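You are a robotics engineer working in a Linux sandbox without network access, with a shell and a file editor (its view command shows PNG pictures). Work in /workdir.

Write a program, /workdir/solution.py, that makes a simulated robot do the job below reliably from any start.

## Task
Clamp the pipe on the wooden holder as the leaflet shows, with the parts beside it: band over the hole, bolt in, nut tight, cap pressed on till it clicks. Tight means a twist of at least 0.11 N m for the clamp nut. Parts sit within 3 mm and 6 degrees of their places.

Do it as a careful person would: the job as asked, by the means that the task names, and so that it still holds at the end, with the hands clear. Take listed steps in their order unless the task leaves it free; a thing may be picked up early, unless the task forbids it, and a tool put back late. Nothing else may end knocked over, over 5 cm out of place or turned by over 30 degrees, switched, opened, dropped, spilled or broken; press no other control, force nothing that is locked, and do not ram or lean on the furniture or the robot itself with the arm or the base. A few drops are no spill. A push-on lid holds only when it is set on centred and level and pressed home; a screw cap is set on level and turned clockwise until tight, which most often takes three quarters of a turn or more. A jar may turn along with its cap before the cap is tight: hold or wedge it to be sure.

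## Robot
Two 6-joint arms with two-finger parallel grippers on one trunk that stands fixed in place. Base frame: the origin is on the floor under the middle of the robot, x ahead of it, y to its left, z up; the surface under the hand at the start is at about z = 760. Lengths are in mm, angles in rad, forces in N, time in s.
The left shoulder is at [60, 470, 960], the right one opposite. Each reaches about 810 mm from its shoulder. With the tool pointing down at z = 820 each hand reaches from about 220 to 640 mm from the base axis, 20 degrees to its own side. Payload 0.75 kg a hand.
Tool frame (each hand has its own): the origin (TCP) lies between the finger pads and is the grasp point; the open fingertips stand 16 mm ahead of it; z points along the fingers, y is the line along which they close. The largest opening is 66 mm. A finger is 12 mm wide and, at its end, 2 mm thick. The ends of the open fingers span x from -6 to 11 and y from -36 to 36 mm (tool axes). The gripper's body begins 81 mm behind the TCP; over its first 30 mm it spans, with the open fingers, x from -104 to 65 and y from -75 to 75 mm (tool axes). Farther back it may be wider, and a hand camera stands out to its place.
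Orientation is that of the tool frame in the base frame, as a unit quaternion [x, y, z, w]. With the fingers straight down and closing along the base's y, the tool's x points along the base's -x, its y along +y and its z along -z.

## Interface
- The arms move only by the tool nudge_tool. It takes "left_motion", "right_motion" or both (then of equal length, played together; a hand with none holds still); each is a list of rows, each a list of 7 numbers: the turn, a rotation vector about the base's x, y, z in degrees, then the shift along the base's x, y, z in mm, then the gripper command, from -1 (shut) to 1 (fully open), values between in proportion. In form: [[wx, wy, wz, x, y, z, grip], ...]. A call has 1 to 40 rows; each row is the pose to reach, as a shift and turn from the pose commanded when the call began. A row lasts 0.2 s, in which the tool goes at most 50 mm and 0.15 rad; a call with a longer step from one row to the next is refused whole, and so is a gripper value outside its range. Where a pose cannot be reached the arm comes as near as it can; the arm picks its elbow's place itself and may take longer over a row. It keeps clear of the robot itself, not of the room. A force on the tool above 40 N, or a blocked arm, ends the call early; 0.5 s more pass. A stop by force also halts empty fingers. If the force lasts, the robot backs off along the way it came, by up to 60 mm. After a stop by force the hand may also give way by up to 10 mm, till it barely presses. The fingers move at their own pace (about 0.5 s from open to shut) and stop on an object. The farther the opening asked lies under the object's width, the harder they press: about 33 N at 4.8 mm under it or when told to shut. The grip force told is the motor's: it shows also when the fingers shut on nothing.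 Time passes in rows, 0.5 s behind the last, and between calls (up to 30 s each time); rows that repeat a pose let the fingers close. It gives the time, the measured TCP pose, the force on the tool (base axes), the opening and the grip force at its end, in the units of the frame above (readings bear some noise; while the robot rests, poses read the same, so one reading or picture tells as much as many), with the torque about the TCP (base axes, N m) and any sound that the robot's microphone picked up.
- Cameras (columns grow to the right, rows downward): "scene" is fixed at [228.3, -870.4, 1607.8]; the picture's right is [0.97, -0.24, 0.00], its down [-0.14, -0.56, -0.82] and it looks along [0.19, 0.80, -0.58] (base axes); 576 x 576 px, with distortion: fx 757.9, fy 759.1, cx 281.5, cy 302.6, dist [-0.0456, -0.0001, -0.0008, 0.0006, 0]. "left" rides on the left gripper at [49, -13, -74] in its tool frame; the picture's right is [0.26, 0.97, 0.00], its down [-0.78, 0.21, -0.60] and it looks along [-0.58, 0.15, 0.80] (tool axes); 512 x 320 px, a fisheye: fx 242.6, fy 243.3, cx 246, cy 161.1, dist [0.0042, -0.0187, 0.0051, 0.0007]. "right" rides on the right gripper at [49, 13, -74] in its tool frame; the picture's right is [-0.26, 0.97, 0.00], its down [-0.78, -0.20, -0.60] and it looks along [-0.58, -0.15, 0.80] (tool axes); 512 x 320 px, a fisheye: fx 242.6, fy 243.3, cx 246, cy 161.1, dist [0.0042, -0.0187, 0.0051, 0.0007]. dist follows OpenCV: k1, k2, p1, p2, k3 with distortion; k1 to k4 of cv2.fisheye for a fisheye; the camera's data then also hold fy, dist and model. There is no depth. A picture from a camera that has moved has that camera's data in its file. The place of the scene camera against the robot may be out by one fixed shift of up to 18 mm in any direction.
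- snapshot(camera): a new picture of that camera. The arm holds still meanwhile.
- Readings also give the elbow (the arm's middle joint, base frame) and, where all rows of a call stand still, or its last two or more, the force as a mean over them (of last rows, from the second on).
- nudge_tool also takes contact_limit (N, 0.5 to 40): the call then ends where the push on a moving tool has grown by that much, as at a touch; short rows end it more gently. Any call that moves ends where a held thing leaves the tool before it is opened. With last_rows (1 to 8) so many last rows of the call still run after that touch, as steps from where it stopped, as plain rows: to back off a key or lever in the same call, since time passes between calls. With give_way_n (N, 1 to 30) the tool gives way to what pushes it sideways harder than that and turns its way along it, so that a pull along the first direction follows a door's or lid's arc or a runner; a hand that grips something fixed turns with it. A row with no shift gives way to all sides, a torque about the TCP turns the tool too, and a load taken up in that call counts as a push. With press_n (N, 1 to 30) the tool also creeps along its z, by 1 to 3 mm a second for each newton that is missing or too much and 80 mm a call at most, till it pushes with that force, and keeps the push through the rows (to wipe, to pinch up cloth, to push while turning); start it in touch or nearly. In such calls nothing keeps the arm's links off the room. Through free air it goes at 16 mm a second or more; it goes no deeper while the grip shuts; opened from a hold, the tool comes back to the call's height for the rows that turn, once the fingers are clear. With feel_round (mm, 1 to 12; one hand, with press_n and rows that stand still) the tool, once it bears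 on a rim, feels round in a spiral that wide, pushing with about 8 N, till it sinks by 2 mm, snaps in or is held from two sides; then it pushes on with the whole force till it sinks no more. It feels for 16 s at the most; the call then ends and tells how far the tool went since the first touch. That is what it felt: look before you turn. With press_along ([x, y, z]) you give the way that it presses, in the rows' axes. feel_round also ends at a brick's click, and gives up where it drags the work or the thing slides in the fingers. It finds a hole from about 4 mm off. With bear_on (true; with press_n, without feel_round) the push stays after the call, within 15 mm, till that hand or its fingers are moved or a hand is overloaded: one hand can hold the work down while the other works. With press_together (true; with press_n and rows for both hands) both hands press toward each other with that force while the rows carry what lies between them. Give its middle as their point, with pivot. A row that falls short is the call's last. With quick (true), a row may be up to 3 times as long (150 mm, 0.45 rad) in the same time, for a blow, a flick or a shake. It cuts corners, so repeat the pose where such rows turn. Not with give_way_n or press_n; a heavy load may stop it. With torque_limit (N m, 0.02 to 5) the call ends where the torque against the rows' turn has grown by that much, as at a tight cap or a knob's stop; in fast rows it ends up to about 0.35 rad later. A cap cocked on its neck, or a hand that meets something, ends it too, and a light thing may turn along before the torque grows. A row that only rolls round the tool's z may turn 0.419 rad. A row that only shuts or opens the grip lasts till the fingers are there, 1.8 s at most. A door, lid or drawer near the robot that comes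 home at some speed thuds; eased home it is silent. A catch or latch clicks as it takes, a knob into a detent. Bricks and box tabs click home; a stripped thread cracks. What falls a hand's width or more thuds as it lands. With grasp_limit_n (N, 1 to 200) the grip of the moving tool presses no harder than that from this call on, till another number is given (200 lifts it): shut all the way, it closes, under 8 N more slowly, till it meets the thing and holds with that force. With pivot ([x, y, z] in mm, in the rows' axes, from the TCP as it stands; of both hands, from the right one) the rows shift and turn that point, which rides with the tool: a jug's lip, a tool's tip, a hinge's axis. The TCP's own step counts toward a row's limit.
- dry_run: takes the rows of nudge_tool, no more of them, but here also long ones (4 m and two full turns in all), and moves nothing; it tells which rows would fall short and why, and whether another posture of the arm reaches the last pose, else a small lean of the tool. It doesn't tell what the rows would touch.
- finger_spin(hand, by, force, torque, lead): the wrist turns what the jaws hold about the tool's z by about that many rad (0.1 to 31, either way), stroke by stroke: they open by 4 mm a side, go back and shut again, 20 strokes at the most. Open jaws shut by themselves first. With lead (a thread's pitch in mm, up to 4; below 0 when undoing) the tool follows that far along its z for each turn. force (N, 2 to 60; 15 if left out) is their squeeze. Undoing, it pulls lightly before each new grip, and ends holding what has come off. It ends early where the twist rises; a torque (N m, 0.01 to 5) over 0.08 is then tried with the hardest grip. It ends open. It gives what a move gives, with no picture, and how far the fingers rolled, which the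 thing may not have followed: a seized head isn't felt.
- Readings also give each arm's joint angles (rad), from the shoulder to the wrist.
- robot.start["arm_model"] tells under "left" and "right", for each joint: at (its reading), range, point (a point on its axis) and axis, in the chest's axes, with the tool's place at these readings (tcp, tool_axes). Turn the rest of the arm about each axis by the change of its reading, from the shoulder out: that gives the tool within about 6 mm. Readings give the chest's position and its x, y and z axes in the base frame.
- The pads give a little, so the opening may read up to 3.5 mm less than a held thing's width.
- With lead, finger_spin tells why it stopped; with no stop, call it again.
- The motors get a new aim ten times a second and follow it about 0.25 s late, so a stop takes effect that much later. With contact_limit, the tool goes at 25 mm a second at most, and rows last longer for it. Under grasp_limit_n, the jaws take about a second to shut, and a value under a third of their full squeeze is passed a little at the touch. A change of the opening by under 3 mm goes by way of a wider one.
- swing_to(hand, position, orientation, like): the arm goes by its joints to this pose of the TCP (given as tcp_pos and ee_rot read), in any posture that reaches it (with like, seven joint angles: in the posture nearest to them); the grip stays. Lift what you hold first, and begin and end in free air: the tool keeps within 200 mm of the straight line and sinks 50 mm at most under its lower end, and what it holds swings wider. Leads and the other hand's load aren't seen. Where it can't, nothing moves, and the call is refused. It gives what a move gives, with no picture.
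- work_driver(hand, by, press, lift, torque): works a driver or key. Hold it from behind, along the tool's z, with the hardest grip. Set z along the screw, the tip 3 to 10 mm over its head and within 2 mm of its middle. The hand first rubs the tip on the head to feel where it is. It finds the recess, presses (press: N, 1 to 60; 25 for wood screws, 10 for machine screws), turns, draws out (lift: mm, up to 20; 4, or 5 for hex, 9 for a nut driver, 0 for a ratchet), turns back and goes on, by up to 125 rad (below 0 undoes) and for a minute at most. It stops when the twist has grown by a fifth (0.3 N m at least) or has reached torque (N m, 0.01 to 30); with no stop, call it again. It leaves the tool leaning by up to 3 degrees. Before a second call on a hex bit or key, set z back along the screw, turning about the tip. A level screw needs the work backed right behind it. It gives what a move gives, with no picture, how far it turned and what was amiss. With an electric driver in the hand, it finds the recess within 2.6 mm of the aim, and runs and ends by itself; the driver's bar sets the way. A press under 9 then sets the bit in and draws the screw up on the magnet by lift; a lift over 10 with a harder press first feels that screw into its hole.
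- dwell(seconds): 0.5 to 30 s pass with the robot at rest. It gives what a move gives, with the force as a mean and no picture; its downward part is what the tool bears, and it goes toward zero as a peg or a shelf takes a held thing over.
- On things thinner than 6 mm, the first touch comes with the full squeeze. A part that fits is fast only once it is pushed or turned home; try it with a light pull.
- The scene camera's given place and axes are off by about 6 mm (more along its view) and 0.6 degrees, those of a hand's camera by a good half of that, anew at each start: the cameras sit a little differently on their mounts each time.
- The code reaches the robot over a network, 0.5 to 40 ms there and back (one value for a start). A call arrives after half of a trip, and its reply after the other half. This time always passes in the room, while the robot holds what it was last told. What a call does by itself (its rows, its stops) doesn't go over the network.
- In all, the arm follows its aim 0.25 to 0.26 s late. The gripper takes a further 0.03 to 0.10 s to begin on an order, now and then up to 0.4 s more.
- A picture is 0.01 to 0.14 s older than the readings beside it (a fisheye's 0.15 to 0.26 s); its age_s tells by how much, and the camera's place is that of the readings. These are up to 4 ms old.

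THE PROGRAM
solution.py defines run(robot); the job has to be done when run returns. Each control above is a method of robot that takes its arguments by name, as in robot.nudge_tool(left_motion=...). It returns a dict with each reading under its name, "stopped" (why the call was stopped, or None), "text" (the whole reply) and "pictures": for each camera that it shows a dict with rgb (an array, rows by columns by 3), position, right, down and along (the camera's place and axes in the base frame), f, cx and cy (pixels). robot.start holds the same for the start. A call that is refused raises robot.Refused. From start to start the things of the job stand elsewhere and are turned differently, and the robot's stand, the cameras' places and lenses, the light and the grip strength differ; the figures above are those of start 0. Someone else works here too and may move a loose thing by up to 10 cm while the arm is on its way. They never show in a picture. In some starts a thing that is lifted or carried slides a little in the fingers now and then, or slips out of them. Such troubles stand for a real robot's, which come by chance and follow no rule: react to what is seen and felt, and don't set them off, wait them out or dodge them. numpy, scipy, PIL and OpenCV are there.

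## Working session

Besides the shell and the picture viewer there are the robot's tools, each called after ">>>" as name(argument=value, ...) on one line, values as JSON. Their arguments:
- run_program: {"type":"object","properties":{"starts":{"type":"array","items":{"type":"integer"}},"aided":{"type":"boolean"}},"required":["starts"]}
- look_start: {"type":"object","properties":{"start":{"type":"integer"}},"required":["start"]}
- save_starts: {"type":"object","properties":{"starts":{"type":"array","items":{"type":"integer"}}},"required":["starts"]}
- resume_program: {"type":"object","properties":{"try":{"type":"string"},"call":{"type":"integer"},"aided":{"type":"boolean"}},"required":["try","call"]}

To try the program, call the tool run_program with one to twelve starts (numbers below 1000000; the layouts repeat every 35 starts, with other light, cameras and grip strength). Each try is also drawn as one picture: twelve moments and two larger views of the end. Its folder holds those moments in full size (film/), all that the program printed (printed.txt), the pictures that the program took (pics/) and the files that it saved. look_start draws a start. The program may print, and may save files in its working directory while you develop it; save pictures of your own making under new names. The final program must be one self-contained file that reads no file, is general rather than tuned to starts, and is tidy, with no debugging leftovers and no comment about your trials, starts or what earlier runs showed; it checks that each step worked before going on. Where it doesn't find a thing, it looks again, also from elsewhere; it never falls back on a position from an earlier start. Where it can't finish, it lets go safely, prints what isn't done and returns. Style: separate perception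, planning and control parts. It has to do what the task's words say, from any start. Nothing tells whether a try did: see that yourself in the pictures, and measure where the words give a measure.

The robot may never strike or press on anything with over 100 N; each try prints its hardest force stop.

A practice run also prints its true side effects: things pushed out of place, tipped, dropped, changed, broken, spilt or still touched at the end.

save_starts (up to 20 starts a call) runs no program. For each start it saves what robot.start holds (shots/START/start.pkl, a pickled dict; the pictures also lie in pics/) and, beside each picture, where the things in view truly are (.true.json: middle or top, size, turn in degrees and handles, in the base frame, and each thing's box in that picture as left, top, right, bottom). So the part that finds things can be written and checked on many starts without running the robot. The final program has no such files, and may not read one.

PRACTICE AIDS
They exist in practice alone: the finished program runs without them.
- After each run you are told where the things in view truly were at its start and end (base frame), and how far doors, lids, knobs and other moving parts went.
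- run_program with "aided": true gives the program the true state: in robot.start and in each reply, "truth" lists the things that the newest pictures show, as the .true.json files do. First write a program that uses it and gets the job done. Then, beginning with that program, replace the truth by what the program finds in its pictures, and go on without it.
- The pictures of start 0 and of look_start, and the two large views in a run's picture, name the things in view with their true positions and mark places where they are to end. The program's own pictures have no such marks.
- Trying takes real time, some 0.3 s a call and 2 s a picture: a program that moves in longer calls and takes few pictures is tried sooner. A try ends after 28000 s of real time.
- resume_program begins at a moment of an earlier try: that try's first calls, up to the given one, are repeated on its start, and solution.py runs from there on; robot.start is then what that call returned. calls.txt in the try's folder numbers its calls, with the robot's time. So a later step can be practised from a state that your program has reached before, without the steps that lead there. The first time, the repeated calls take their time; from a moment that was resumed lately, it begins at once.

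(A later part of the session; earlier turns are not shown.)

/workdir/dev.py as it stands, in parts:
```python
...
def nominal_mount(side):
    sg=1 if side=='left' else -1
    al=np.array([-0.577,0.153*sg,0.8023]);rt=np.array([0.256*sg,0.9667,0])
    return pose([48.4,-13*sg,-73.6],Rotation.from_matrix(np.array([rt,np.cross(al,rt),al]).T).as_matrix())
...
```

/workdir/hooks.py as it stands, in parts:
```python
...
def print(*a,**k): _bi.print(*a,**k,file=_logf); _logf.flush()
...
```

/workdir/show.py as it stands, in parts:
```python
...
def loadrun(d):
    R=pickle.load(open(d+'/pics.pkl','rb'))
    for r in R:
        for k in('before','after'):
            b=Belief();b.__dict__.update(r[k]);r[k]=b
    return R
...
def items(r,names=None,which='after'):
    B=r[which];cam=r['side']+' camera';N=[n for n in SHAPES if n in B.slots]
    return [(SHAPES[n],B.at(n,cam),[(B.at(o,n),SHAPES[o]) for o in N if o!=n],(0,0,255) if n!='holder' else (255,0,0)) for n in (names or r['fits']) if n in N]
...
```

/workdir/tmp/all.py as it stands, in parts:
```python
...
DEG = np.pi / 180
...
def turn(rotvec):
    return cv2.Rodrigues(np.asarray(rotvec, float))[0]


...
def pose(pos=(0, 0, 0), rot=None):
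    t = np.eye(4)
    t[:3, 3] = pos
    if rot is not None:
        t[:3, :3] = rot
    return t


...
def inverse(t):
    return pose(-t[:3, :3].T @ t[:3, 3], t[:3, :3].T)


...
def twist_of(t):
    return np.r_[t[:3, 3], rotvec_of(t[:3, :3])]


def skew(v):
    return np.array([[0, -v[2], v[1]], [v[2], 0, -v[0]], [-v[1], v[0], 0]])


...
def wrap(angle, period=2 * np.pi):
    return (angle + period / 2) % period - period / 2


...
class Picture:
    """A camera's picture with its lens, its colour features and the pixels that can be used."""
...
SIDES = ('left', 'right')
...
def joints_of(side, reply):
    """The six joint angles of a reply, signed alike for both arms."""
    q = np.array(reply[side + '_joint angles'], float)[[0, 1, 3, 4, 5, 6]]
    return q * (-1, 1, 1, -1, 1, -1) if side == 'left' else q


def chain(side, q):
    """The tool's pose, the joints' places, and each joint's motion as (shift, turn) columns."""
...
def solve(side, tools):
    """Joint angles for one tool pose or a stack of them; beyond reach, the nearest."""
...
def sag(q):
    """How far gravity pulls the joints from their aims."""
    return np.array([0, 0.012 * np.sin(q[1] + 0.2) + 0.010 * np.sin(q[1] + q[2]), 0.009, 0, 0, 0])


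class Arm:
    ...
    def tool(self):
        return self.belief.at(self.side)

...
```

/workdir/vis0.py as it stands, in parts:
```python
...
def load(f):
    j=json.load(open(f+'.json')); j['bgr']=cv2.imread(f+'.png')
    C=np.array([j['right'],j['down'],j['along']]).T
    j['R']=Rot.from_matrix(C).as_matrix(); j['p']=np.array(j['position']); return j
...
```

```bash
cd /workdir; sed -n '/^BOLT/,$p' runs/017_start6/log.txt | grep -v " holder ok" | cut -c1-210 | sed 's/ sd([^)]*)//'; echo; tail -12 runs/017_start32/log.txt | cut -c1-250
```

```text
BOLT right 1
TRUTH bolt [396.0, -206.0, 809.0] yaw 85.0 tilt 1;
  #75 r band ok 0.34 n152 d 0.7 0.3 H (0.2 1.1 49.2)(-0.0 -5.4 -0.1)
  #75 r bolt ok 0.27 n66 d 0.2 0.7 H (-39.5 28.9 69.4)(-0.5 0.3 89.8) slip (-0.1 -0.1 -0.9)(-1.5 -0.8 -0.4)
  #78 r bolt ok 0.28 n64 d 0.1 0.5 H (-39.7 28.6 68.9)(-0.1 0.9 89.5) slip (-0.1 -0.1 -0.8)(-1.1 -0.8 -0.7)
  #78 r band ok 0.32 n156 d 0.2 0.2 H (0.1 1.0 49.2)(-0.1 -5.4 -0.0)
  #79 l band ok 0.34 n183 d 0.3 0.1 H (0.1 1.0 49.2)(-0.1 -5.4 -0.0)
  #79 l bolt ok 0.37 n85 d 1.7 1.1 H (-39.3 28.4 67.3)(1.1 0.9 89.6) slip (-0.2 -0.6 -2.1)(-0.3 -1.6 -0.6)
  #84 settle r True n4 q2 0.82 (0.9 -0.4 0.1)(0.2 0.1 0.1) F(-6.1 -9.9 1.2)
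  #86 r bolt ok 0.26 n60 d 0.0 0.3 H (-41.6 -10.4 42.4)(-0.1 -0.5 90.0) slip (-0.3 -0.6 -2.0)(-0.4 -1.4 -0.7)
  #86 r band ok 0.34 n96 d 0.5 0.1 H (-0.0 -29.1 49.3)(0.0 -5.3 0.0)
  #87 l band ok 0.32 n188 d 0.7 0.4 H (-0.0 -29.5 49.5)(-0.1 -4.9 0.0)
  #87 l bolt NO 0.24 n75 d 0.0 0.0 H (-41.4 -10.7 42.1)(0.2 -0.3 90.1) slip (-0.3 -0.8 -2.3)(-0.2 -1.3 -0.6)
  #89 r bolt NO 0.25 n60 d 0.0 0.0 H (-40.7 -18.5 42.6)(-0.1 0.2 89.9) slip (-0.3 -0.7 -2.2)(-0.2 -1.3 -0.6)
  #89 r band ok 0.32 n106 d 0.7 0.6 H (-0.0 -37.6 49.3)(0.0 -6.0 0.1)
  #90 l band ok 0.34 n199 d 0.8 1.0 H (-0.1 -38.0 49.5)(-0.0 -5.0 0.0)
  #90 l bolt NO 0.24 n88 d 0.0 0.0 H (-40.5 -18.8 42.6)(0.1 0.4 90.0) slip (-0.3 -0.9 -2.4)(0.0 -1.3 -0.5)
  #92 r bolt NO 0.21 n63 d 0.0 0.0 H (-63.9 -41.4 44.6)(0.0 0.4 89.6) slip (-0.4 -0.9 -2.5)(0.0 -1.3 -0.5)
  #92 r band ok 0.44 n22 d 0.4 0.1 H (-0.1 -37.7 49.5)(-0.0 -4.9 0.0)
  #93 l band ok 0.32 n202 d 0.3 0.1 H (-0.1 -37.8 49.6)(0.0 -4.9 0.0)
  #93 l bolt NO 0.24 n86 d 0.0 0.0 H (-63.8 -41.7 44.6)(0.0 0.5 89.7) slip (-0.4 -0.9 -2.6)(0.1 -1.1 -0.4)
  #96 settle r True n2 q2 1.38 (0.1 -0.5 0.0)(0.5 -0.7 -0.3) F(-1.5 -1.4 1.3)
  #97 r bolt NO 0.22 n64 d 0.0 0.0 H (-59.5 -40.0 31.0)(-0.1 -0.9 89.7) slip (-0.4 -1.0 -2.6)(0.1 -1.1 -0.4)
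  #97 r band ok 0.33 n28 d 0.4 0.1 H (-0.2 -37.6 49.6)(0.0 -4.8 -0.0)
  #98 l band ok 0.29 n182 d 0.1 0.0 H (-0.2 -37.6 49.6)(0.0 -4.9 -0.0)
  #98 l bolt ok 0.38 n86 d 1.5 3.0 H (-59.6 -40.5 32.5)(2.7 -2.7 89.7) slip (-0.5 -0.8 -1.3)(0.7 -4.0 -0.5)
  #106 settle r False n8 q2 1.33 (-1.0 -1.5 0.8)(1.8 0.5 0.3) F(-5.3 -6.2 -0.4)
  #107 r bolt ok 0.25 n62 d 0.4 1.6 H (-57.7 -39.5 31.6)(0.2 -1.0 89.7) slip (-0.4 -0.4 -1.2)(-0.3 -3.0 -1.1)
  #107 r band ok 0.40 n33 d 0.5 0.1 H (-0.2 -37.5 49.6)(0.0 -4.9 -0.0)
  #108 l holder NO 0.20 n339 d 0.0 0.0
  #108 l band NO 0.18 n178 d 0.0 0.0 H (-0.2 -37.5 49.6)(0.0 -4.9 -0.0)
  #108 l bolt NO 0.25 n81 d 0.0 0.0 H (-57.7 -39.9 31.8)(0.2 -1.0 89.7) slip (-0.4 -0.4 -1.3)(-0.3 -2.9 -1.1)
  #110 r bolt ok 0.33 n63 d 0.2 1.6 H (-50.8 -39.8 28.1)(-1.5 0.4 89.2) slip (-0.4 -0.2 -1.0)(-0.8 -1.6 -1.7)
  #110 r band ok 0.38 n33 d 0.6 0.0 H (-0.2 -36.9 49.6)(0.0 -4.9 -0.0)
  #111 l holder NO 0.18 n339 d 0.0 0.0
  #111 l band NO 0.14 n171 d 0.0 0.0 H (-0.2 -36.9 49.6)(0.0 -4.9 -0.0)
  #111 l bolt ok 0.26 n79 d 0.8 1.3 H (-51.1 -39.9 28.8)(-1.0 -0.9 88.9) slip (-0.3 -0.0 -0.5)(-1.3 -2.7 -2.0)
  #113 r bolt ok 0.33 n62 d 0.1 1.3 H (-48.5 -37.2 38.8)(-0.9 1.3 90.0) slip (-0.3 0.1 -0.3)(-1.3 -1.6 -2.5)
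  #113 r band ok 0.37 n40 d 0.3 1.2 H (-0.0 -37.3 49.3)(-0.0 1.1 -0.0)
  #114 l holder NO 0.16 n345 d 0.0 0.0
  #114 l band NO 0.17 n178 d 0.0 0.0 H (-0.0 -37.3 49.3)(-0.0 1.1 -0.0)
  #114 l bolt NO 0.20 n82 d 0.0 0.0 H (-48.5 -37.2 38.9)(-0.9 1.3 90.0) slip (-0.3 0.1 -0.3)(-1.3 -1.6 -2.5)
TRUTH band [450.0, -77.0, 810.0] yaw -90.0 tilt 2; bolt [418.0, -76.0, 814.0] yaw 92.0 tilt 3;
  #116 r bolt ok 0.36 n55 d 0.1 1.1 H (-44.1 -36.5 37.6)(-0.9 1.1 89.6) slip (-0.3 0.1 -0.3)(-1.3 -0.5 -2.9)
  #116 r band ok 0.32 n77 d 0.9 2.0 H (0.0 -36.5 49.3)(-0.0 -0.0 -0.1)
  #117 l holder NO 0.14 n345 d 0.0 0.0
  #117 l band NO 0.15 n186 d 0.0 0.0 H (0.0 -36.5 49.3)(-0.0 -0.0 -0.1)
  #117 l bolt NO 0.19 n79 d 0.0 0.0 H (-44.1 -36.6 37.6)(-0.9 1.0 89.6) slip (-0.3 0.1 -0.3)(-1.3 -0.5 -2.9)
TRUTH band [450.0, -76.0, 810.0] yaw -90.0 tilt 1; bolt [421.0, -76.0, 813.0] yaw 92.0 tilt 2;
  #119 r bolt NO 0.20 n53 d 0.0 0.0 H (-40.1 -3.7 44.9)(-0.1 -0.1 89.7) slip (-0.3 0.2 -0.3)(-1.3 -0.5 -2.9)
  #119 r band NO 0.19 n86 d 0.0 0.0 H (0.0 -3.0 49.3)(0.0 2.0 -0.0)
  #120 l holder NO 0.14 n338 d 0.0 0.0
  #120 l band NO 0.23 n161 d 0.0 0.0 H (0.0 -3.0 49.3)(0.0 2.0 -0.0)
  #120 l bolt NO 0.17 n66 d 0.0 0.0 H (-40.1 -3.7 44.9)(-0.1 -0.1 89.7) slip (-0.3 0.2 -0.3)(-1.3 -0.5 -2.9)
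  #122 r bolt NO 0.22 n55 d 0.0 0.0 H (-41.2 1.5 40.9)(-0.1 -0.6 90.1) slip (-0.3 0.1 -0.3)(-1.3 -0.5 -2.9)
  #122 r band NO 0.22 n73 d 0.0 0.0 H (-0.0 0.0 49.3)(0.0 2.0 -0.0)
  #123 l holder NO 0.13 n338 d 0.0 0.0
  #123 l band NO 0.23 n173 d 0.0 0.0 H (-0.0 0.0 49.3)(0.0 2.0 -0.0)
  #123 l bolt ok 0.26 n40 d 0.4 3.2 H (-41.4 1.1 41.0)(1.6 -3.7 90.1) slip (-0.6 0.3 0.0)(-2.3 -3.5 -2.9)
TRUTH band [450.0, -39.0, 811.0] yaw -90.0 tilt 7; bolt [425.0, -39.0, 816.0] yaw 92.0 tilt 0;
  #125 r bolt NO 0.14 n39 d 0.0 0.0 H (-34.4 0.2 38.5)(0.1 -0.1 90.4) slip (-0.5 0.3 0.1)(-2.3 -3.5 -2.9)
  #125 r band ok 0.28 n119 d 0.9 0.7 H (0.1 0.9 49.3)(-0.0 2.6 -0.0)
  #126 l holder NO 0.12 n341 d 0.0 0.0
  #126 l band NO 0.24 n181 d 0.0 0.0 H (0.1 0.9 49.3)(-0.0 2.6 -0.0)
  #126 l bolt NO 0.22 n36 d 0.0 0.0 H (-34.5 0.2 38.5)(0.1 -0.1 90.4) slip (-0.5 0.3 0.1)(-2.3 -3.5 -2.9)
  #127 line r (-2.4 0.1 0.5)(-0.6 0.5 0.2) F(-9.4 -10.9 1.2)
  #128 r bolt NO 0.12 n40 d 0.0 0.0 H (-33.6 0.6 37.7)(-0.1 0.9 90.2) slip (-0.5 0.3 0.1)(-2.3 -3.5 -2.9)
  #128 r band ok 0.29 n119 d 0.5 1.5 H (0.2 1.3 49.4)(-0.1 1.2 -0.0)
  #129 l holder NO 0.12 n341 d 0.0 0.0
  #129 l band NO 0.21 n181 d 0.0 0.0 H (0.2 1.3 49.4)(-0.1 1.2 -0.0)
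  #129 l bolt ok 0.26 n36 d 0.3 1.7 H (-33.8 0.4 37.5)(0.4 -0.9 90.2) slip (-0.7 0.3 0.0)(-3.1 -4.9 -2.9)
TRUTH band [451.0, -39.0, 810.0] yaw -90.0 tilt 1; bolt [433.0, -38.0, 813.0] yaw 92.0 tilt 5;
  #131 set_gap r 25.6 f 0.0 F(-0.4 -1.5 0.3)
  #133 r bolt NO 0.22 n74 d 0.0 0.0 H (-34.1 0.1 38.4)(0.4 -0.7 90.2)
  #133 r band ok 0.38 n172 d 0.3 0.6 H (0.2 1.2 49.4)(-0.1 0.6 -0.0)
  #134 l holder NO 0.12 n340 d 0.0 0.0
  #134 l band ok 0.25 n185 d 0.1 0.1 H (0.2 1.2 49.3)(-0.1 0.5 -0.0)
  #134 l bolt ok 0.27 n35 d 3.4 3.3 H (-33.7 0.7 41.7)(0.2 3.0 90.1)
TRUTH band [450.0, -39.0, 810.0] yaw -90.0 tilt 0; bolt [432.0, -39.0, 813.0] yaw 91.0 tilt 0;
TROUBLE no arm can bring the nut to its place
  #136 set_gap l 50.3 f 0.2 F(0.5 -1.7 0.5)
  #139 set_gap r 49.5 f 0.0 F(-1.4 -2.5 -3.1)
TROUBLE no arm can bring the nut to its place
  #143 set_gap l 50.3 f 0.0 F(-0.4 0.1 -0.8)
  #146 set_gap r 49.5 f 0.1 F(3.0 3.9 1.4)
TROUBLE no arm can bring the nut to its place
  #149 set_gap l 50.3 f 0.1 F(3.5 -1.1 1.6)
  #152 set_gap r 49.5 f 0.1 F(-4.1 -2.0 -2.5)
TROUBLE fetch
  #156 set_gap r 61.3 f 0.1 F(5.3 2.5 3.0)
  #158 r cap ok 0.64 n59 d 6.5 0.3
  #160 r cap ok 0.66 n55 d 3.0 0.3
  #163 settle r True n2 q2 1.04 (0.6 0.3 0.9)(0.4 0.0 0.0) F(-4.8 -1.7 2.9)
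  #164 set_gap r 49.5 f 0.0 F(-7.4 -3.3 2.2)
  #165 r cap ok 0.64 n34 d 1.8 0.2
  #169 settle r True n3 q2 1.02 (0.2 -0.1 0.1)(-0.9 -0.1 0.7) F(2.1 0.5 1.2)
  #170 line r (-1.5 1.5 -1.9)(-0.2 0.2 0.1) F(10.2 4.5 -3.4)
  #171 set_gap r 32.0 f 33.4 F(9.5 5.4 1.2)
  #173 r cap ok 0.54 n22 d 0.9 0.8 slip (0.6 0.6 -0.2)(-0.8 0.1 0.0)
CAP right 5
TRUTH cap [473.0, -238.0, 805.0] yaw 20.0 tilt 1;
  #175 r cap ok 0.31 n22 d 0.2 0.1 H (-3.2 -96.4 45.7)(61.0 -78.6 81.0) slip (0.3 0.9 -0.5)(-0.6 0.4 0.1)
  #177 r cap ok 0.39 n21 d 0.3 0.8 H (-3.4 -96.8 46.2)(60.0 -78.3 80.9) slip (0.4 1.1 -0.3)(-1.1 1.1 0.1)
  #178 l cap ok 0.37 n55 d 1.1 0.9 H (-3.1 -97.1 46.6)(59.4 -78.9 80.2) slip (0.6 0.8 -0.2)(-2.0 1.0 0.1)
  #181 settle r True n3 q2 1.62 (0.1 0.1 0.9)(-0.5 -0.5 -0.5) F(2.0 1.1 -1.3)
  #182 r cap ok 0.36 n21 d 0.1 0.1 H (0.2 -84.1 50.4)(60.4 -80.2 80.4) slip (0.6 0.8 -0.1)(-2.0 1.0 0.1)
  #183 l cap ok 0.43 n44 d 0.6 1.1 H (0.2 -83.7 50.0)(60.0 -79.3 81.1) slip (0.2 0.9 -0.3)(-1.6 1.9 0.1)
  #191 settle r True n8 q2 1.62 (0.4 -0.5 0.6)(-0.8 -0.2 -0.5) F(1.6 0.0 0.2)
  #192 r cap ok 0.38 n22 d 0.1 0.2 H (0.6 -82.8 50.0)(60.5 -79.8 80.5) slip (0.2 0.9 -0.2)(-1.5 1.9 0.1)
  #193 l cap ok 0.45 n44 d 0.7 1.1 H (0.8 -82.3 49.7)(59.7 -79.2 80.7) slip (-0.1 0.8 -0.5)(-1.6 2.8 0.1)
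  #194 line r (0.7 -5.6 -1.4)(0.0 0.2 -0.7) F(-7.0 -7.4 6.1)
  #195 r cap ok 0.43 n22 d 0.1 0.2 H (0.9 -79.0 48.6)(61.3 -80.5 79.2) slip (-0.1 0.8 -0.3)(-1.7 2.6 0.1)
  #196 l cap ok 0.48 n45 d 0.4 0.1 H (1.1 -78.7 48.7)(61.4 -80.5 79.3) slip (-0.1 0.8 -0.5)(-1.6 2.5 0.1)
TRUTH cap [467.0, -131.0, 809.0] yaw -169.0 tilt 92;
  #197 line r (0.5 -8.3 -2.4)(-0.2 0.4 -0.2) F(-12.2 -11.4 7.1)
  #198 r cap ok 0.38 n22 d 0.2 0.4 H (0.8 -74.0 47.3)(61.5 -80.2 79.4) slip (-0.3 0.7 -0.4)(-2.0 2.2 0.1)
  #199 l cap ok 0.46 n44 d 0.4 0.6 H (0.9 -74.1 47.8)(61.9 -80.8 79.0) slip (0.0 0.6 -0.3)(-2.2 1.6 0.1)
TRUTH cap [467.0, -126.0, 808.0] yaw -151.0 tilt 98;
  #200 line r (0.9 -14.2 -2.2)(-0.1 0.7 -0.1) F(-15.8 -17.2 11.5)
  #201 r cap ok 0.37 n22 d 0.2 0.3 H (0.9 -71.7 47.5)(61.5 -80.0 79.3) slip (-0.1 0.6 -0.2)(-2.6 1.5 0.1)
  #202 l cap ok 0.42 n44 d 0.4 0.4 H (1.0 -71.7 47.9)(61.7 -80.3 79.0) slip (0.1 0.4 -0.2)(-2.8 1.1 0.1)
TRUTH cap [467.0, -124.0, 809.0] yaw -151.0 tilt 98;
  #203 line r (0.8 -19.5 -2.1)(-0.6 0.8 0.2) F(-21.4 -23.0 14.0)
  #204 r cap ok 0.33 n22 d 0.1 0.1 H (0.8 -68.9 47.5)(61.6 -79.0 80.0) slip (0.1 0.4 -0.1)(-2.9 1.2 0.1)
  #205 l cap ok 0.40 n44 d 0.6 0.5 H (1.1 -68.4 47.6)(61.5 -79.5 79.6) slip (0.1 0.2 -0.4)(-3.4 0.9 0.1)
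TRUTH cap [466.0, -121.0, 809.0] yaw -155.0 tilt 96;
  #206 line r (0.2 -20.5 -2.7)(-0.5 0.9 0.1) F(-20.2 -23.4 13.4)
  #207 r cap NO 0.18 n22 d 0.0 0.0 H (0.2 -62.0 47.1)(61.7 -79.1 79.9) slip (0.1 0.1 -0.5)(-3.5 1.0 0.1)
  #208 l cap ok 0.34 n45 d 1.3 0.9 H (0.7 -62.5 48.1)(61.9 -78.3 80.7) slip (0.9 -0.4 -0.1)(-2.6 1.4 0.1)
TRUTH cap [466.0, -117.0, 810.0] yaw -168.0 tilt 93;
  #209 nudge_tool:  | heard: snap stopped in row 4 (right hand): the force on the tool passed its limit at 40 N (the readings are from after the stop); the commanded pose is now the measured one
  #210 r cap NO 0.12 n21 d 0.0 0.0 H (-0.9 -55.2 45.5)(62.2 -77.7 80.6) slip (0.9 -0.4 0.0)(-2.6 1.3 0.1)
  #211 l cap NO 0.12 n31 d 0.0 0.0 H (-0.9 -55.3 45.5)(62.3 -77.7 80.7) slip (0.9 -0.4 0.0)(-2.5 1.3 0.0)
TRUTH cap [466.0, -114.0, 810.0] yaw -179.0 tilt 90;
  #213 set_gap r 49.6 f 0.0 F(-1.0 0.2 -1.3)
  #215 r cap NO 0.24 n56 d 0.0 0.0 H (-1.8 -56.0 44.7)(62.3 -77.4 81.0)
  #216 l cap ok 0.32 n40 d 5.3 3.1 H (-0.8 -59.3 48.7)(60.2 -75.0 82.6)
TRUTH cap [466.0, -114.0, 810.0] yaw -180.0 tilt 90;

  #16 r band ok 0.33 n136 d 1.1 0.3
  #19 settle r True n2 q2 1.09 (-0.5 -0.6 0.0)(-0.3 0.1 0.3) F(-7.3 -6.4 0.9)
  #20 set_gap r 44.1 f 0.0 F(-2.8 -1.7 -0.2)
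  #21 r band ok 0.37 n99 d 1.7 0.1
  #26 settle r False n4 q2 1.09 (-2.2 -1.3 -0.6)(-0.3 0.5 -0.1) F(2.6 3.2 -3.5)
  #27 line r (-0.3 -0.5 1.5)(-0.1 -0.1 -0.1) F(-4.3 -2.7 1.1)
  #28 set_gap r 31.5 f 32.1 F(-5.7 -3.8 0.5)
  #30 r band NO 0.12 n116 d 0.0 0.0 slip (0.0 0.0 -0.0)(0.0 -0.0 -0.0)
TROUBLE the band is not in the fingers as it should be
  #31 nudge_tool:  | stopped in row 1 (right hand): the held thing left the tool; the commanded pose is now the measured one
  #31 set_gap l 50.0 f 0.0 F(1.6 -2.8 0.8)
TROUBLE the band is not in the fingers as it should be
```

```bash
cd /workdir && export OMP_NUM_THREADS=1
sed -n '/^BOLT/,/^CAP/p' runs/017_start33/log.txt | grep -v " holder ok\| band ok" | cut -c1-420 | sed 's/ sd([^)]*)//' | awk '/^NUT/{p=1} p||/TRUTH|NO/' | cut -c1-330 | grep -v "bolt NO"; python3 show.py runs/017_start6 97,98,107,108,113,114
```

```text
TRUTH bolt [335.0, -144.0, 808.0] yaw -117.0 tilt 3;
  #104 l band NO 0.24 n196 d 0.0 0.0 H (-0.1 -38.0 49.7)(0.1 -4.9 -0.1)
  #114 l band NO 0.18 n183 d 0.0 0.0 H (-0.1 -37.8 49.6)(0.1 -4.9 -0.0)
  #117 l holder NO 0.23 n297 d 0.0 0.0
  #117 l band NO 0.20 n189 d 0.0 0.0 H (-0.1 -37.4 49.6)(0.1 -4.9 -0.0)
  #120 l holder NO 0.22 n302 d 0.0 0.0
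  #120 l band NO 0.21 n203 d 0.0 0.0 H (0.0 -38.2 49.3)(-0.0 1.4 0.0)
TRUTH band [450.0, -79.0, 810.0] yaw -90.0 tilt 1; bolt [419.0, -78.0, 813.0] yaw -178.0 tilt 2;
  #123 l holder NO 0.21 n304 d 0.0 0.0
  #123 l band NO 0.17 n218 d 0.0 0.0 H (0.0 -37.2 49.3)(0.0 8.1 -0.1)
TRUTH band [450.0, -77.0, 813.0] yaw -90.0 tilt 11; bolt [424.0, -77.0, 819.0] yaw -178.0 tilt 1;
  #125 r band NO 0.22 n53 d 0.0 0.0 H (0.0 -3.0 49.3)(-0.0 2.0 -0.0)
  #126 l holder NO 0.20 n294 d 0.0 0.0
  #128 r band NO 0.15 n50 d 0.0 0.0 H (-0.0 0.0 49.3)(-0.0 2.0 -0.0)
  #129 l holder NO 0.19 n293 d 0.0 0.0
  #129 l band NO 0.23 n211 d 0.0 0.0 H (-0.0 0.0 49.3)(-0.0 2.0 -0.0)
TRUTH band [450.0, -36.0, 812.0] yaw -90.0 tilt 8; bolt [423.0, -35.0, 818.0] yaw -177.0 tilt 3;
  #132 l holder NO 0.18 n288 d 0.0 0.0
  #132 l band NO 0.22 n233 d 0.0 0.0 H (0.1 0.2 49.3)(-0.0 2.8 0.0)
  #135 l holder NO 0.17 n287 d 0.0 0.0
  #135 l band NO 0.20 n237 d 0.0 0.0 H (0.1 0.4 49.3)(-0.0 2.5 0.1)
TRUTH band [451.0, -40.0, 810.0] yaw -90.0 tilt 2; bolt [433.0, -40.0, 814.0] yaw -177.0 tilt 3;
  #140 l holder NO 0.15 n285 d 0.0 0.0
  #140 l band NO 0.19 n234 d 0.0 0.0 H (0.2 0.5 49.4)(-0.0 1.4 0.1)
TRUTH band [450.0, -40.0, 810.0] yaw -90.0 tilt 0; bolt [432.0, -40.0, 813.0] yaw -179.0 tilt 0;
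NUT right 0 (-0.2 -0.2 16.5)(-90.3 155.7 -0.1)
TRUTH nut [309.0, 26.0, 798.0] yaw -8.0 tilt 1;
  #168 r nut NO 0.15 n47 d 0.0 0.0 H (-32.7 0.1 95.9)(0.2 -0.4 -60.3) slip (-0.2 -0.3 -0.1)(-0.4 0.2 -0.2)
  #168 r bolt ok 0.28 n66 d 0.2 0.9 H (-34.1 -0.2 36.9)(-3.0 3.3 178.1)
  #170 r nut NO 0.20 n45 d 0.0 0.0 H (-33.1 -0.1 95.4)(0.1 -0.4 -60.3) slip (-0.3 -0.4 -0.1)(-0.4 0.3 -0.2)
  #170 r bolt ok 0.25 n66 d 0.1 0.8 H (-34.2 -0.3 37.0)(-3.8 3.8 177.6)
  #171 l bolt ok 0.26 n74 d 0.2 0.0 H (-34.2 -0.3 37.2)(-3.9 3.8 177.5)
  #171 l nut ok 0.32 n40 d 1.2 0.8 H (-33.7 0.1 96.4)(0.7 0.1 -60.4) slip (-0.8 -0.7 0.8)(-0.1 1.0 -0.3)
  #176 settle r True n4 q2 0.80 (-0.8 -0.3 0.2)(-0.7 -0.3 -0.1) F(8.0 10.6 -1.6)
  #177 r nut NO 0.21 n45 d 0.0 0.0 H (-36.0 0.5 75.3)(-0.3 -0.6 -60.0) slip (-0.7 -0.7 0.7)(-0.1 1.0 -0.3)
  #178 l nut ok 0.29 n33 d 0.5 0.4 H (-36.3 0.3 75.7)(-0.4 -1.0 -59.8) slip (-0.8 -1.0 1.0)(-0.1 0.6 -0.1)
  #186 settle r False n8 q2 0.79 (-0.2 -0.5 -1.8)(-1.1 -0.5 -0.1) F(0.5 1.6 -3.6)
  #187 r nut NO 0.19 n46 d 0.0 0.0 H (-36.4 -0.3 68.1)(-0.8 -0.9 -60.1) slip (-0.8 -1.0 1.1)(-0.1 0.6 -0.1)
  #188 l nut NO 0.13 n35 d 0.0 0.0 H (-36.4 -0.3 68.0)(-0.7 -1.0 -60.0) slip (-0.8 -1.0 1.0)(-0.0 0.6 0.0)
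  #189 line r (-0.1 -0.5 0.8)(0.1 -0.1 0.1) F(7.7 8.3 5.4)
  #190 r nut ok 0.26 n45 d 0.2 0.4 H (-35.6 1.0 65.3)(0.2 -0.4 -60.2) slip (-1.0 -0.9 0.9)(0.2 0.3 -0.2)
  #190 r bolt ok 0.29 n45 d 0.1 0.3 H (-34.2 -0.3 37.1)(-4.2 3.7 177.8)
  #191 l bolt ok 0.28 n59 d 0.1 0.1 H (-34.2 -0.3 37.1)(-4.3 3.7 177.8)
  #191 l nut NO 0.23 n35 d 0.0 0.0 H (-35.6 1.0 65.2)(0.3 -0.4 -60.1) slip (-1.0 -0.9 0.8)(0.2 0.3 -0.1)
TRUTH nut [430.0, -39.0, 831.0] yaw -61.0 tilt 1; bolt [430.0, -39.0, 813.0] yaw 177.0 tilt 1;
  #192 finger_spin:  | fingers rolled: 1.798 strokes: 5 stopped: the arm has no room for the strokes
  tool (-36.8 -1.2 79.2)(-161.1 -80.1 1.8) gap 14.1 q5 3.06
  #193 l band NO 0.22 n205 d 0.0 0.0 H (0.2 0.6 49.3)(-0.3 0.2 0.2)
TRUTH nut [431.0, -38.0, 830.0] yaw -157.0 tilt 0; bolt [431.0, -38.0, 813.0] yaw 177.0 tilt 0; band [450.0, -38.0, 810.0] yaw -90.0 tilt 0;
  #195 finger_spin:  | fingers rolled: 0.052 strokes: 3 stopped: the arm has no room for the strokes
  tool (-41.6 0.5 74.4)(-160.6 -80.1 2.3) gap 13.8 q5 3.06
  #196 l holder NO 0.22 n397 d 0.0 0.0
  #196 l band NO 0.17 n197 d 0.0 0.0 H (0.2 0.6 49.3)(-0.3 0.2 0.2)
TRUTH nut [432.0, -29.0, 831.0] yaw -151.0 tilt 1; bolt [432.0, -29.0, 813.0] yaw -179.0 tilt 1; band [450.0, -30.0, 810.0] yaw -90.0 tilt 1;
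  #198 finger_spin:  | fingers rolled: 0.017 strokes: 1 stopped: the grip shut on nothing
  tool (-42.3 -0.0 72.2)(-160.5 -79.6 2.6) gap 0.0 q5 3.06
  #199 l holder NO 0.20 n397 d 0.0 0.0
  #199 l band NO 0.15 n197 d 0.0 0.0 H (0.2 0.6 49.3)(-0.3 0.2 0.2)
TRUTH nut [434.0, -24.0, 831.0] yaw -153.0 tilt 7; bolt [432.0, -25.0, 813.0] yaw -180.0 tilt 7; band [450.0, -25.0, 810.0] yaw -90.0 tilt 3;
  #201 finger_spin:  | fingers rolled: 0.0 strokes: 0 stopped: the jaws are shut, and hold nothing
  tool (-42.4 -0.1 71.9)(-160.6 -79.6 2.6) gap 0.0 q5 3.06
  #202 l holder NO 0.20 n397 d 0.0 0.0
  #202 l band NO 0.15 n196 d 0.0 0.0 H (0.2 0.6 49.3)(-0.3 0.2 0.2)
TRUTH nut [434.0, -24.0, 831.0] yaw -153.0 tilt 6; bolt [432.0, -25.0, 813.0] yaw -180.0 tilt 6; band [450.0, -25.0, 810.0] yaw -90.0 tilt 2;
  #204 finger_spin:  | fingers rolled: 0.0 strokes: 0 stopped: the jaws are shut, and hold nothing
  tool (-42.3 -0.2 71.8)(-160.6 -79.6 2.7) gap 0.0 q5 3.06
  #205 l holder NO 0.20 n397 d 0.0 0.0
  #205 l band NO 0.15 n195 d 0.0 0.0 H (0.2 0.6 49.3)(-0.3 0.2 0.2)
TRUTH nut [434.0, -24.0, 831.0] yaw -153.0 tilt 6; bolt [432.0, -25.0, 813.0] yaw -179.0 tilt 6; band [450.0, -25.0, 810.0] yaw -90.0 tilt 2;
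  #207 finger_spin:  | fingers rolled: 0.0 strokes: 0 stopped: the jaws are shut, and hold nothing
  tool (-42.7 -0.3 71.5)(-160.6 -79.7 2.8) gap 0.0 q5 3.06
  #208 l holder NO 0.20 n396 d 0.0 0.0
  #208 l band NO 0.16 n194 d 0.0 0.0 H (0.2 0.6 49.3)(-0.3 0.2 0.2)
TRUTH nut [434.0, -24.0, 831.0] yaw -153.0 tilt 5; bolt [432.0, -25.0, 813.0] yaw -179.0 tilt 5; band [450.0, -25.0, 810.0] yaw -90.0 tilt 2;
  #210 finger_spin:  | fingers rolled: 0.0 strokes: 0 stopped: the jaws are shut, and hold nothing
  tool (-42.7 -0.4 71.4)(-160.6 -79.7 2.8) gap 0.0 q5 3.06
  #211 l holder NO 0.21 n396 d 0.0 0.0
  #211 l band NO 0.15 n194 d 0.0 0.0 H (0.2 0.6 49.3)(-0.3 0.2 0.2)
TRUTH nut [434.0, -24.0, 831.0] yaw -152.0 tilt 5; bolt [432.0, -25.0, 813.0] yaw -179.0 tilt 5; band [450.0, -25.0, 810.0] yaw -90.0 tilt 2;
  #213 finger_spin:  | fingers rolled: 0.0 strokes: 0 stopped: the jaws are shut, and hold nothing
  tool (-42.7 -0.4 71.2)(-160.6 -79.7 2.8) gap 0.0 q5 3.06
  #214 l holder NO 0.20 n396 d 0.0 0.0
  #214 l band NO 0.17 n193 d 0.0 0.0 H (0.2 0.6 49.3)(-0.3 0.2 0.2)
TRUTH nut [434.0, -24.0, 831.0] yaw -152.0 tilt 4; bolt [432.0, -25.0, 813.0] yaw -179.0 tilt 4; band [450.0, -25.0, 810.0] yaw -90.0 tilt 2;
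  #217 r band NO 0.12 n126 d 0.0 0.0 H (0.2 0.6 49.3)(-0.3 0.2 0.2)
TRUTH nut [432.0, -25.0, 830.0] yaw -152.0 tilt 0; bolt [431.0, -25.0, 813.0] yaw -179.0 tilt 0; band [450.0, -25.0, 810.0] yaw -90.0 tilt 0;
  #220 set_gap r 62.1 f 0.1 F(-8.2 -11.1 -0.6)
  #222 r cap ok 0.60 n61 d 4.2 0.2
  #225 settle r True n2 q2 1.10 (0.4 0.8 1.1)(0.0 0.7 -0.2) F(9.3 5.3 -4.2)
  #226 r cap ok 0.63 n59 d 1.6 0.2
  #228 settle r True n1 q2 1.14 (0.4 0.5 0.0)(-0.0 0.2 -0.1) F(-0.5 0.1 2.5)
  #229 set_gap r 50.1 f 0.1 F(2.3 0.8 1.4)
  #230 r cap ok 0.60 n59 d 0.9 0.2
  #234 settle r True n3 q2 1.16 (-0.4 -0.3 -0.6)(-0.2 0.2 0.0) F(3.0 1.0 -3.3)
  #235 line r (0.8 -0.3 1.7)(-0.1 -0.2 0.1) F(10.4 4.9 -4.2)
  #236 set_gap r 32.1 f 32.8 F(6.5 4.4 -0.2)
  #238 r cap ok 0.69 n42 d 1.2 1.7 slip (-1.0 0.3 -0.7)(-0.7 1.5 -0.0)
CAP right 6
```

View /workdir/tmp/a.png

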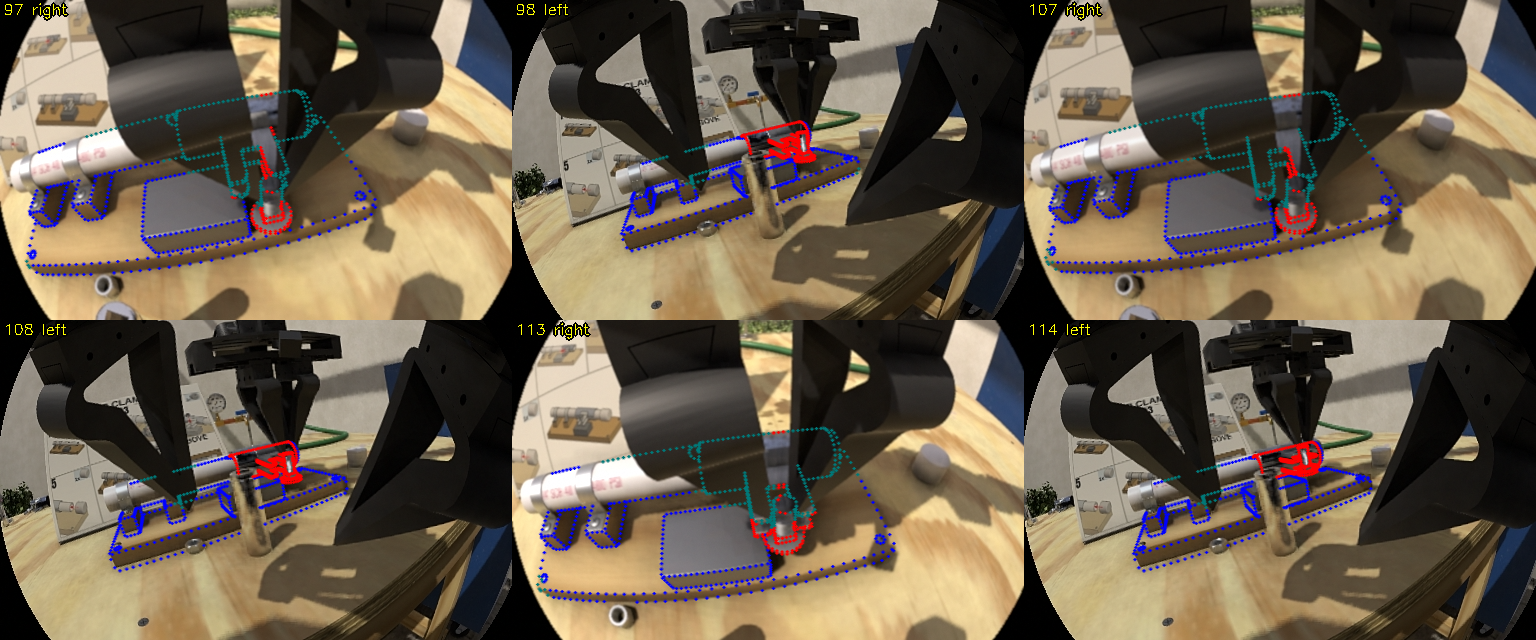

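```bash
cd /workdir && python3 - <<'E'
import pickle,numpy as np
np.set_printoptions(precision=3,suppress=True,linewidth=200)
L=pickle.load(open('/workdir/runs/017_start6/calls.pkl','rb'))
last=None
for i,(k,kw,r) in enumerate(L):
    if 74<i<136 and 'left_tcp_pos' in r:
        p=np.array(r['left_tcp_pos'])
        if last is None or np.abs(p-last).max()>.25: print(i,k,list(kw)[:1],r['time_s'],p,np.array(r['left_joint angles']),r['left_contact_force']);last=p
L=pickle.load(open('/workdir/runs/017_start33/calls.pkl','rb'))
for i in (189,192,195):
    r=L[i][2];print(i,r['time_s'],r['right_joint angles'],r['right_tcp_pos']);print(r['text'][:900])
print([ (j['range']) for j in L[0][2]['arm_model']['right']['joints']] if 'joints' in L[0][2]['arm_model']['right'] else L[0][2]['arm_model']['right'])
E
```

```text
76 nudge_tool ['left_motion'] 138.4 [277.6   6.8 842.1] [ 1.353  0.562  0.     1.663 -0.874  0.82   1.281] [0.1, -1.8, 2.5]
77 nudge_tool ['left_motion'] 139.5 [285.2   8.2 828. ] [ 1.335  0.592  0.     1.669 -0.902  0.787  1.304] [-0.2, -1.2, 3.1]
80 nudge_tool ['right_motion'] 141.7 [285.3   8.6 827.6] [ 1.335  0.592  0.     1.669 -0.902  0.787  1.304] [0.1, -0.6, 3.5]
84 nudge_tool ['right_motion'] 144.6 [285.4   8.9 827.3] [ 1.333  0.592  0.     1.67  -0.904  0.787  1.304] [-0.4, 0.5, 1.5]
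85 nudge_tool ['right_motion'] 147.8 [285.6   9.7 826.5] [ 1.333  0.593  0.     1.67  -0.904  0.787  1.304] [-0.1, -0.3, 1.7]
88 nudge_tool ['right_motion'] 150.6 [285.8   9.9 826.2] [ 1.333  0.593  0.     1.67  -0.904  0.787  1.304] [-1.0, 1.0, 2.0]
91 nudge_tool ['right_motion'] 154.5 [285.9   9.8 825.9] [ 1.333  0.593  0.     1.67  -0.904  0.787  1.304] [-0.2, 1.3, 2.3]
94 nudge_tool ['right_motion'] 156.9 [286.   10.  825.6] [ 1.333  0.595  0.     1.672 -0.904  0.787  1.306] [-0.7, 0.7, 1.6]
99 nudge_tool ['right_motion'] 160.4 [285.9  10.4 825.2] [ 1.332  0.595  0.     1.672 -0.904  0.787  1.306] [0.2, 1.1, 2.0]
101 nudge_tool ['right_motion'] 161.9 [285.4  10.1 824.9] [ 1.332  0.595  0.     1.672 -0.899  0.784  1.306] [-2.3, 0.6, 1.3]
105 nudge_tool ['right_motion'] 164.9 [285.6  10.4 824.6] [ 1.332  0.595  0.     1.672 -0.899  0.782  1.304] [-1.1, 0.4, 0.8]
109 nudge_tool ['right_motion'] 168.8 [285.8  10.4 824.3] [ 1.332  0.595  0.     1.672 -0.899  0.782  1.304] [-0.6, 0.2, 0.4]
115 nudge_tool ['right_motion'] 175.3 [286.1  10.8 824. ] [ 1.33   0.597  0.     1.672 -0.897  0.782  1.304] [-1.2, 0.6, 0.4]
121 nudge_tool ['right_motion'] 182.6 [286.4  11.1 823.5] [ 1.33   0.597  0.     1.672 -0.897  0.782  1.302] [-0.4, 0.5, 0.5]
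130 nudge_tool ['right_motion'] 190.8 [286.6  11.4 823.2] [ 1.328  0.597  0.     1.674 -0.897  0.782  1.302] [-0.7, 0.3, 0.3]
189 265.0 [0.846, 0.92, 0.0, 0.815, 0.026, 1.431, 0.848] [430.8, -42.8, 846.0]
time_s: 265.0
left_tcp_pos: [348.8, 61.6, 847.3]
left_ee_rot: [0.438, 0.841, -0.088, 0.306]
left_contact_force: [-0.8, 1.4, 1.8]
left_mean force: [-0.53, 1.58, 1.28]
left_moment: [0.07, -0.02, 0.0]
left_finger_gap: 65.9
left_finger_force: 0.0
left_joint angles: [1.016, 0.386, 0.0, 1.957, -0.737, 0.229, 0.728]
left_elbow: [149.9, 327.9, 1217.8]
right_tcp_pos: [430.8, -42.8, 846.0]
right_ee_rot: [0.003, 1.0, -0.001, -0.017]
right_contact_force: [7.7, 8.3, 5.4]
right_mean force: [7.02, 8.5, 4.74]
right_moment: [-0.16, 0.09, 0.0]
right_finger_gap: 15.2
right_finger_force: 33.3
right_joint angles: [0.846, 0.92, 0.0, 0.815, 0.026, 1.431, 0.848]
right_elbow: [241.1, -262.4, 1094.6]
right joints allow a turn about the tool's z of: [2.094, -3.84]
chest position: [-0.1, -0.2, 959.9]
chest axes: [[1.0, 0.0, 0.0001], [0.0, 1.0, 0.0], [-0.0001, 0.0, 1.0]]
192 291.5 [0.841, 0.913, 0.0, 0.838, 0.042, 1.424, 3.061] [428.8, -45.3, 843.6]
time_s: 291.5
left_tcp_pos: [348.3, 60.9, 846.0]
left_ee_rot: [0.44, 0.84, -0.088, 0.304]
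left_contact_force: [0.0, 0.3, 0.1]
left_moment: [0.0, -0.01, 0.03]
left_finger_gap: 65.9
left_finger_force: 0.0
left_joint angles: [1.018, 0.387, 0.0, 1.957, -0.737, 0.227, 0.728]
left_elbow: [149.0, 326.6, 1214.8]
right_tcp_pos: [428.8, -45.3, 843.6]
right_ee_rot: [0.897, 0.441, -0.023, -0.013]
right_contact_force: [3.0, 3.3, 0.4]
right_moment: [0.0, -0.13, 0.03]
right_finger_gap: 14.1
right_finger_force: 13.4
right_joint angles: [0.841, 0.913, 0.0, 0.838, 0.042, 1.424, 3.061]
right_elbow: [243.2, -267.1, 1097.6]
chest position: [-0.0, -0.2, 959.9]
chest axes: [[1.0, 0.0, 0.0], [0.0, 1.0, 0.0], [0.0, 0.0, 1.0]]
fingers rolled: 1.798
strokes: 5
stopped: the arm has no room for the strokes
195 328.9 [0.845, 0.909, 0.0, 0.859, 0.052, 1.408, 3.061] [424.1, -43.4, 838.8]
time_s: 328.9
left_tcp_pos: [347.8, 60.7, 845.5]
left_ee_rot: [0.44, 0.841, -0.088, 0.304]
left_contact_force: [-0.1, 0.2, 0.1]
left_moment: [0.03, -0.01, 0.01]
left_finger_gap: 65.9
left_finger_force: 0.0
left_joint angles: [1.018, 0.389, 0.0, 1.957, -0.737, 0.227, 0.728]
left_elbow: [147.9, 324.2, 1215.2]
right_tcp_pos: [424.1, -43.4, 838.8]
right_ee_rot: [0.897, 0.442, -0.026, -0.017]
right_contact_force: [5.6, 7.1, 0.4]
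right_moment: [-0.13, 0.01, -0.05]
right_finger_gap: 13.8
right_finger_force: 13.3
right_joint angles: [0.845, 0.909, 0.0, 0.859, 0.052, 1.408, 3.061]
right_elbow: [240.5, -266.4, 1098.2]
chest position: [-0.0, -0.2, 959.9]
chest axes: [[1.0, 0.0, 0.0], [0.0, 1.0, 0.0], [0.0, 0.0, 1.0]]
fingers rolled: 0.052
strokes: 3
stopped: the arm has no room for the strokes
{'at': [0.67597, -0.00401, 0.0, 1.54985, 0.00052, 1.61687, 0.67457], 'range': [[-3.05433, 3.05433], [-1.81514, 1.22173], [0.0, 0.0], [0.03491, 3.10669], [-3.05433, 3.05433], [-1.8326, 2.19911], [-3.05433, 3.05433]], 'point': [[60.0, -470.0, -48.0], [60.0, -470.0, 0.0], [60.0, -470.0, 0.0], [105.5, -433.5, 300.2], [261.5, -308.4, 305.2], [339.5, -245.9, 307.7], [337.7, -247.2, 203.0]], 'axis': [[0.0, 0.0, 1.0], [-0.6256, 0.7801, 0.0], [0.0, 0.0, 0.0], [-0.6256, 0.7801, 0.0], [0.7799, 0.6254, 0.025], [-0.6257, 0.7801, 0.0005], [-0.0168, -0.0129, -0.9998]], 'slides': [False, False, False, False, False, False, False], 'tcp': [336.2, -248.4, 108.0], 'tool_axes': [[-0.9999, -0.0005, 0.016], [-0.0007, 0.9999, -0.0129], [-0.016, -0.0129, -0.9998]]}
```

```bash
cd /workdir && export OMP_NUM_THREADS=1
cat > tmp/k1.py <<'E'
import sys;sys.path.insert(0,'/workdir')
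from show import *
rows=[]
for d in ['runs/017_start6','runs/017_start33','runs/016_start9','runs/016_start6','runs/016_start32']:
    L=pickle.load(open(d+'/calls.pkl','rb'))
    for side in SIDES:
        def meas(r): return pose(r[side+'_tcp_pos'],Rotation.from_quat(r[side+'_ee_rot']).as_matrix())
        cmd=meas(L[0][2]);seg=0;last=None
        for i,(k,kw,r) in enumerate(L[1:],1):
            if k=='snapshot': continue
            m=kw.get(side+'_motion')
            if m is not None:
                w=np.array(m[-1]);cmd=pose(cmd[:3,3]+w[3:6],turn(w[:3]*DEG)@cmd[:3,:3])
            if (r['stopped'] and m is not None) or (k=='finger_spin' and kw['hand']==side): cmd=meas(r);seg+=1;last=None;continue
            if m is None: continue
            q=joints_of(side,r);aim=solve(side,cmd);tool,_,mo=chain(side,q)
            rate=mo[:3]-skew(tool[:3,3])@mo[3:]
            tau=rate.T@np.array(r[side+'_contact_force'])/1000+mo[3:].T@np.array(r[side+'_moment'])
            rows.append(np.r_[wrap(aim-q)+sag(q),tau,q,np.linalg.norm(r[side+'_contact_force']),seg])
            if rows[-1][18]>20: print(d[5:],i,side[0],(rows[-1][:6]*1000).round(0),tau.round(2),r[side+'_contact_force'])
R=np.array(rows)
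for j in range(6):
    A=np.c_[R[:,6+j],np.ones(len(R))];c=np.linalg.lstsq(A,R[:,j],rcond=None)[0];print(j,'k %.1f off %.1f res %.1f tau sd %.2f'%(1/c[0],c[1]*1000,np.std(R[:,j]-A@c)*1000,R[:,6+j].std()))
# told pose vs readings
R=loadrun('runs/017_start6');L=pickle.load(open('runs/017_start6/calls.pkl','rb'))
for side in SIDES:
    M=[]
    for r in R:
        if r['side']!=side: continue
        k=max(i for i in range(r['no']+1) if side+'_tcp_pos' in L[i][2]);rep=L[k][2]
        M.append(twist_of(inverse(nominal_mount(side))@inverse(pose(rep[side+'_tcp_pos'],Rotation.from_quat(rep[side+'_ee_rot']).as_matrix()))@Picture(r['data']).told))
        t=pose(rep[side+'_tcp_pos'],Rotation.from_quat(rep[side+'_ee_rot']).as_matrix());M[-1]=np.r_[M[-1],1000*(solve(side,t)-joints_of(side,rep))]
    M=np.array(M);M[:,3:6]*=1000;print(side,M.mean(0),M.std(0))
print({k:v for k,v in R[3]['data'].items() if k!='rgb'})
E
python3 tmp/k1.py
```

```text
017_start6 200 r [ 39.  19. -16.  17. -44.   7.] [-1.24 -2.46  3.94 -1.79  3.68 -0.12] [-15.8, -17.2, 11.5]
017_start6 203 r [ 48.  25. -20.  34. -50.   3.] [-1.83 -2.72  5.54 -2.53  4.45 -0.14] [-21.4, -23.0, 14.0]
017_start6 206 r [ 49.  25. -28.  29. -52.  10.] [-2.02 -2.42  5.51 -2.46  4.61 -0.09] [-20.2, -23.4, 13.4]
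017_start33 24 r [  2.   5. -24.  17.  17.  -9.] [-1.16 -1.61 -4.15  0.07 -3.87  0.1 ] [18.2, 8.5, -3.0]
017_start33 268 r [ 22.  33.   5.  66. -15. -59.] [-0.56 -0.84  4.42 -1.79  3.15 -0.05] [-16.2, -14.7, 6.9]
017_start33 271 r [ 34.  37.  -3.  79. -27. -59.] [-1.46 -1.89  5.71 -2.39  4.32 -0.03] [-21.8, -21.4, 11.0]
016_start6 109 r [-15.  74. -98.   1.  44.  -6.] [ 1.17 -0.44  2.93  0.39  4.18  0.05] [-15.0, -14.5, 5.4]
0 k -169.9 off 0.2 res 7.2 tau sd 0.50
1 k -177.1 off 18.1 res 23.0 tau sd 1.42
2 k -245.6 off -2.4 res 44.2 tau sd 1.96
3 k -39.5 off 3.3 res 20.1 tau sd 0.30
4 k 635.9 off -2.1 res 31.9 tau sd 1.51
5 k -43.6 off -4.5 res 20.5 tau sd 0.08
left [-0.09 -0.57 -0.19 -0.17  1.65  0.09  0.09 -0.01  0.11  0.37 -0.56 -0.81] [0.11 0.18 0.15 0.91 1.01 0.61 0.63 0.97 1.43 1.7  1.22 1.89]
right [-0.4  -0.05 -0.41  0.1   1.08 -0.52 -0.04  0.13  0.32 -0.29 -0.31  0.79] [0.31 0.31 0.25 0.96 0.79 0.78 0.64 0.9  1.36 1.42 1.52 1.41]
{'position': array([312.3, -38.4, 940.9]), 'right': array([ 0.09,  0.99, -0.05]), 'down': array([ 0.75, -0.04,  0.66]), 'along': array([ 0.65, -0.09, -0.75]), 'f': 242.6, 'cx': 246.0, 'cy': 161.1, 'fy': 243.3, 'dist': array([ 0.  , -0.02,  0.01,  0.  ]), 'model': 'fisheye', 'age_s': 0.197}
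```

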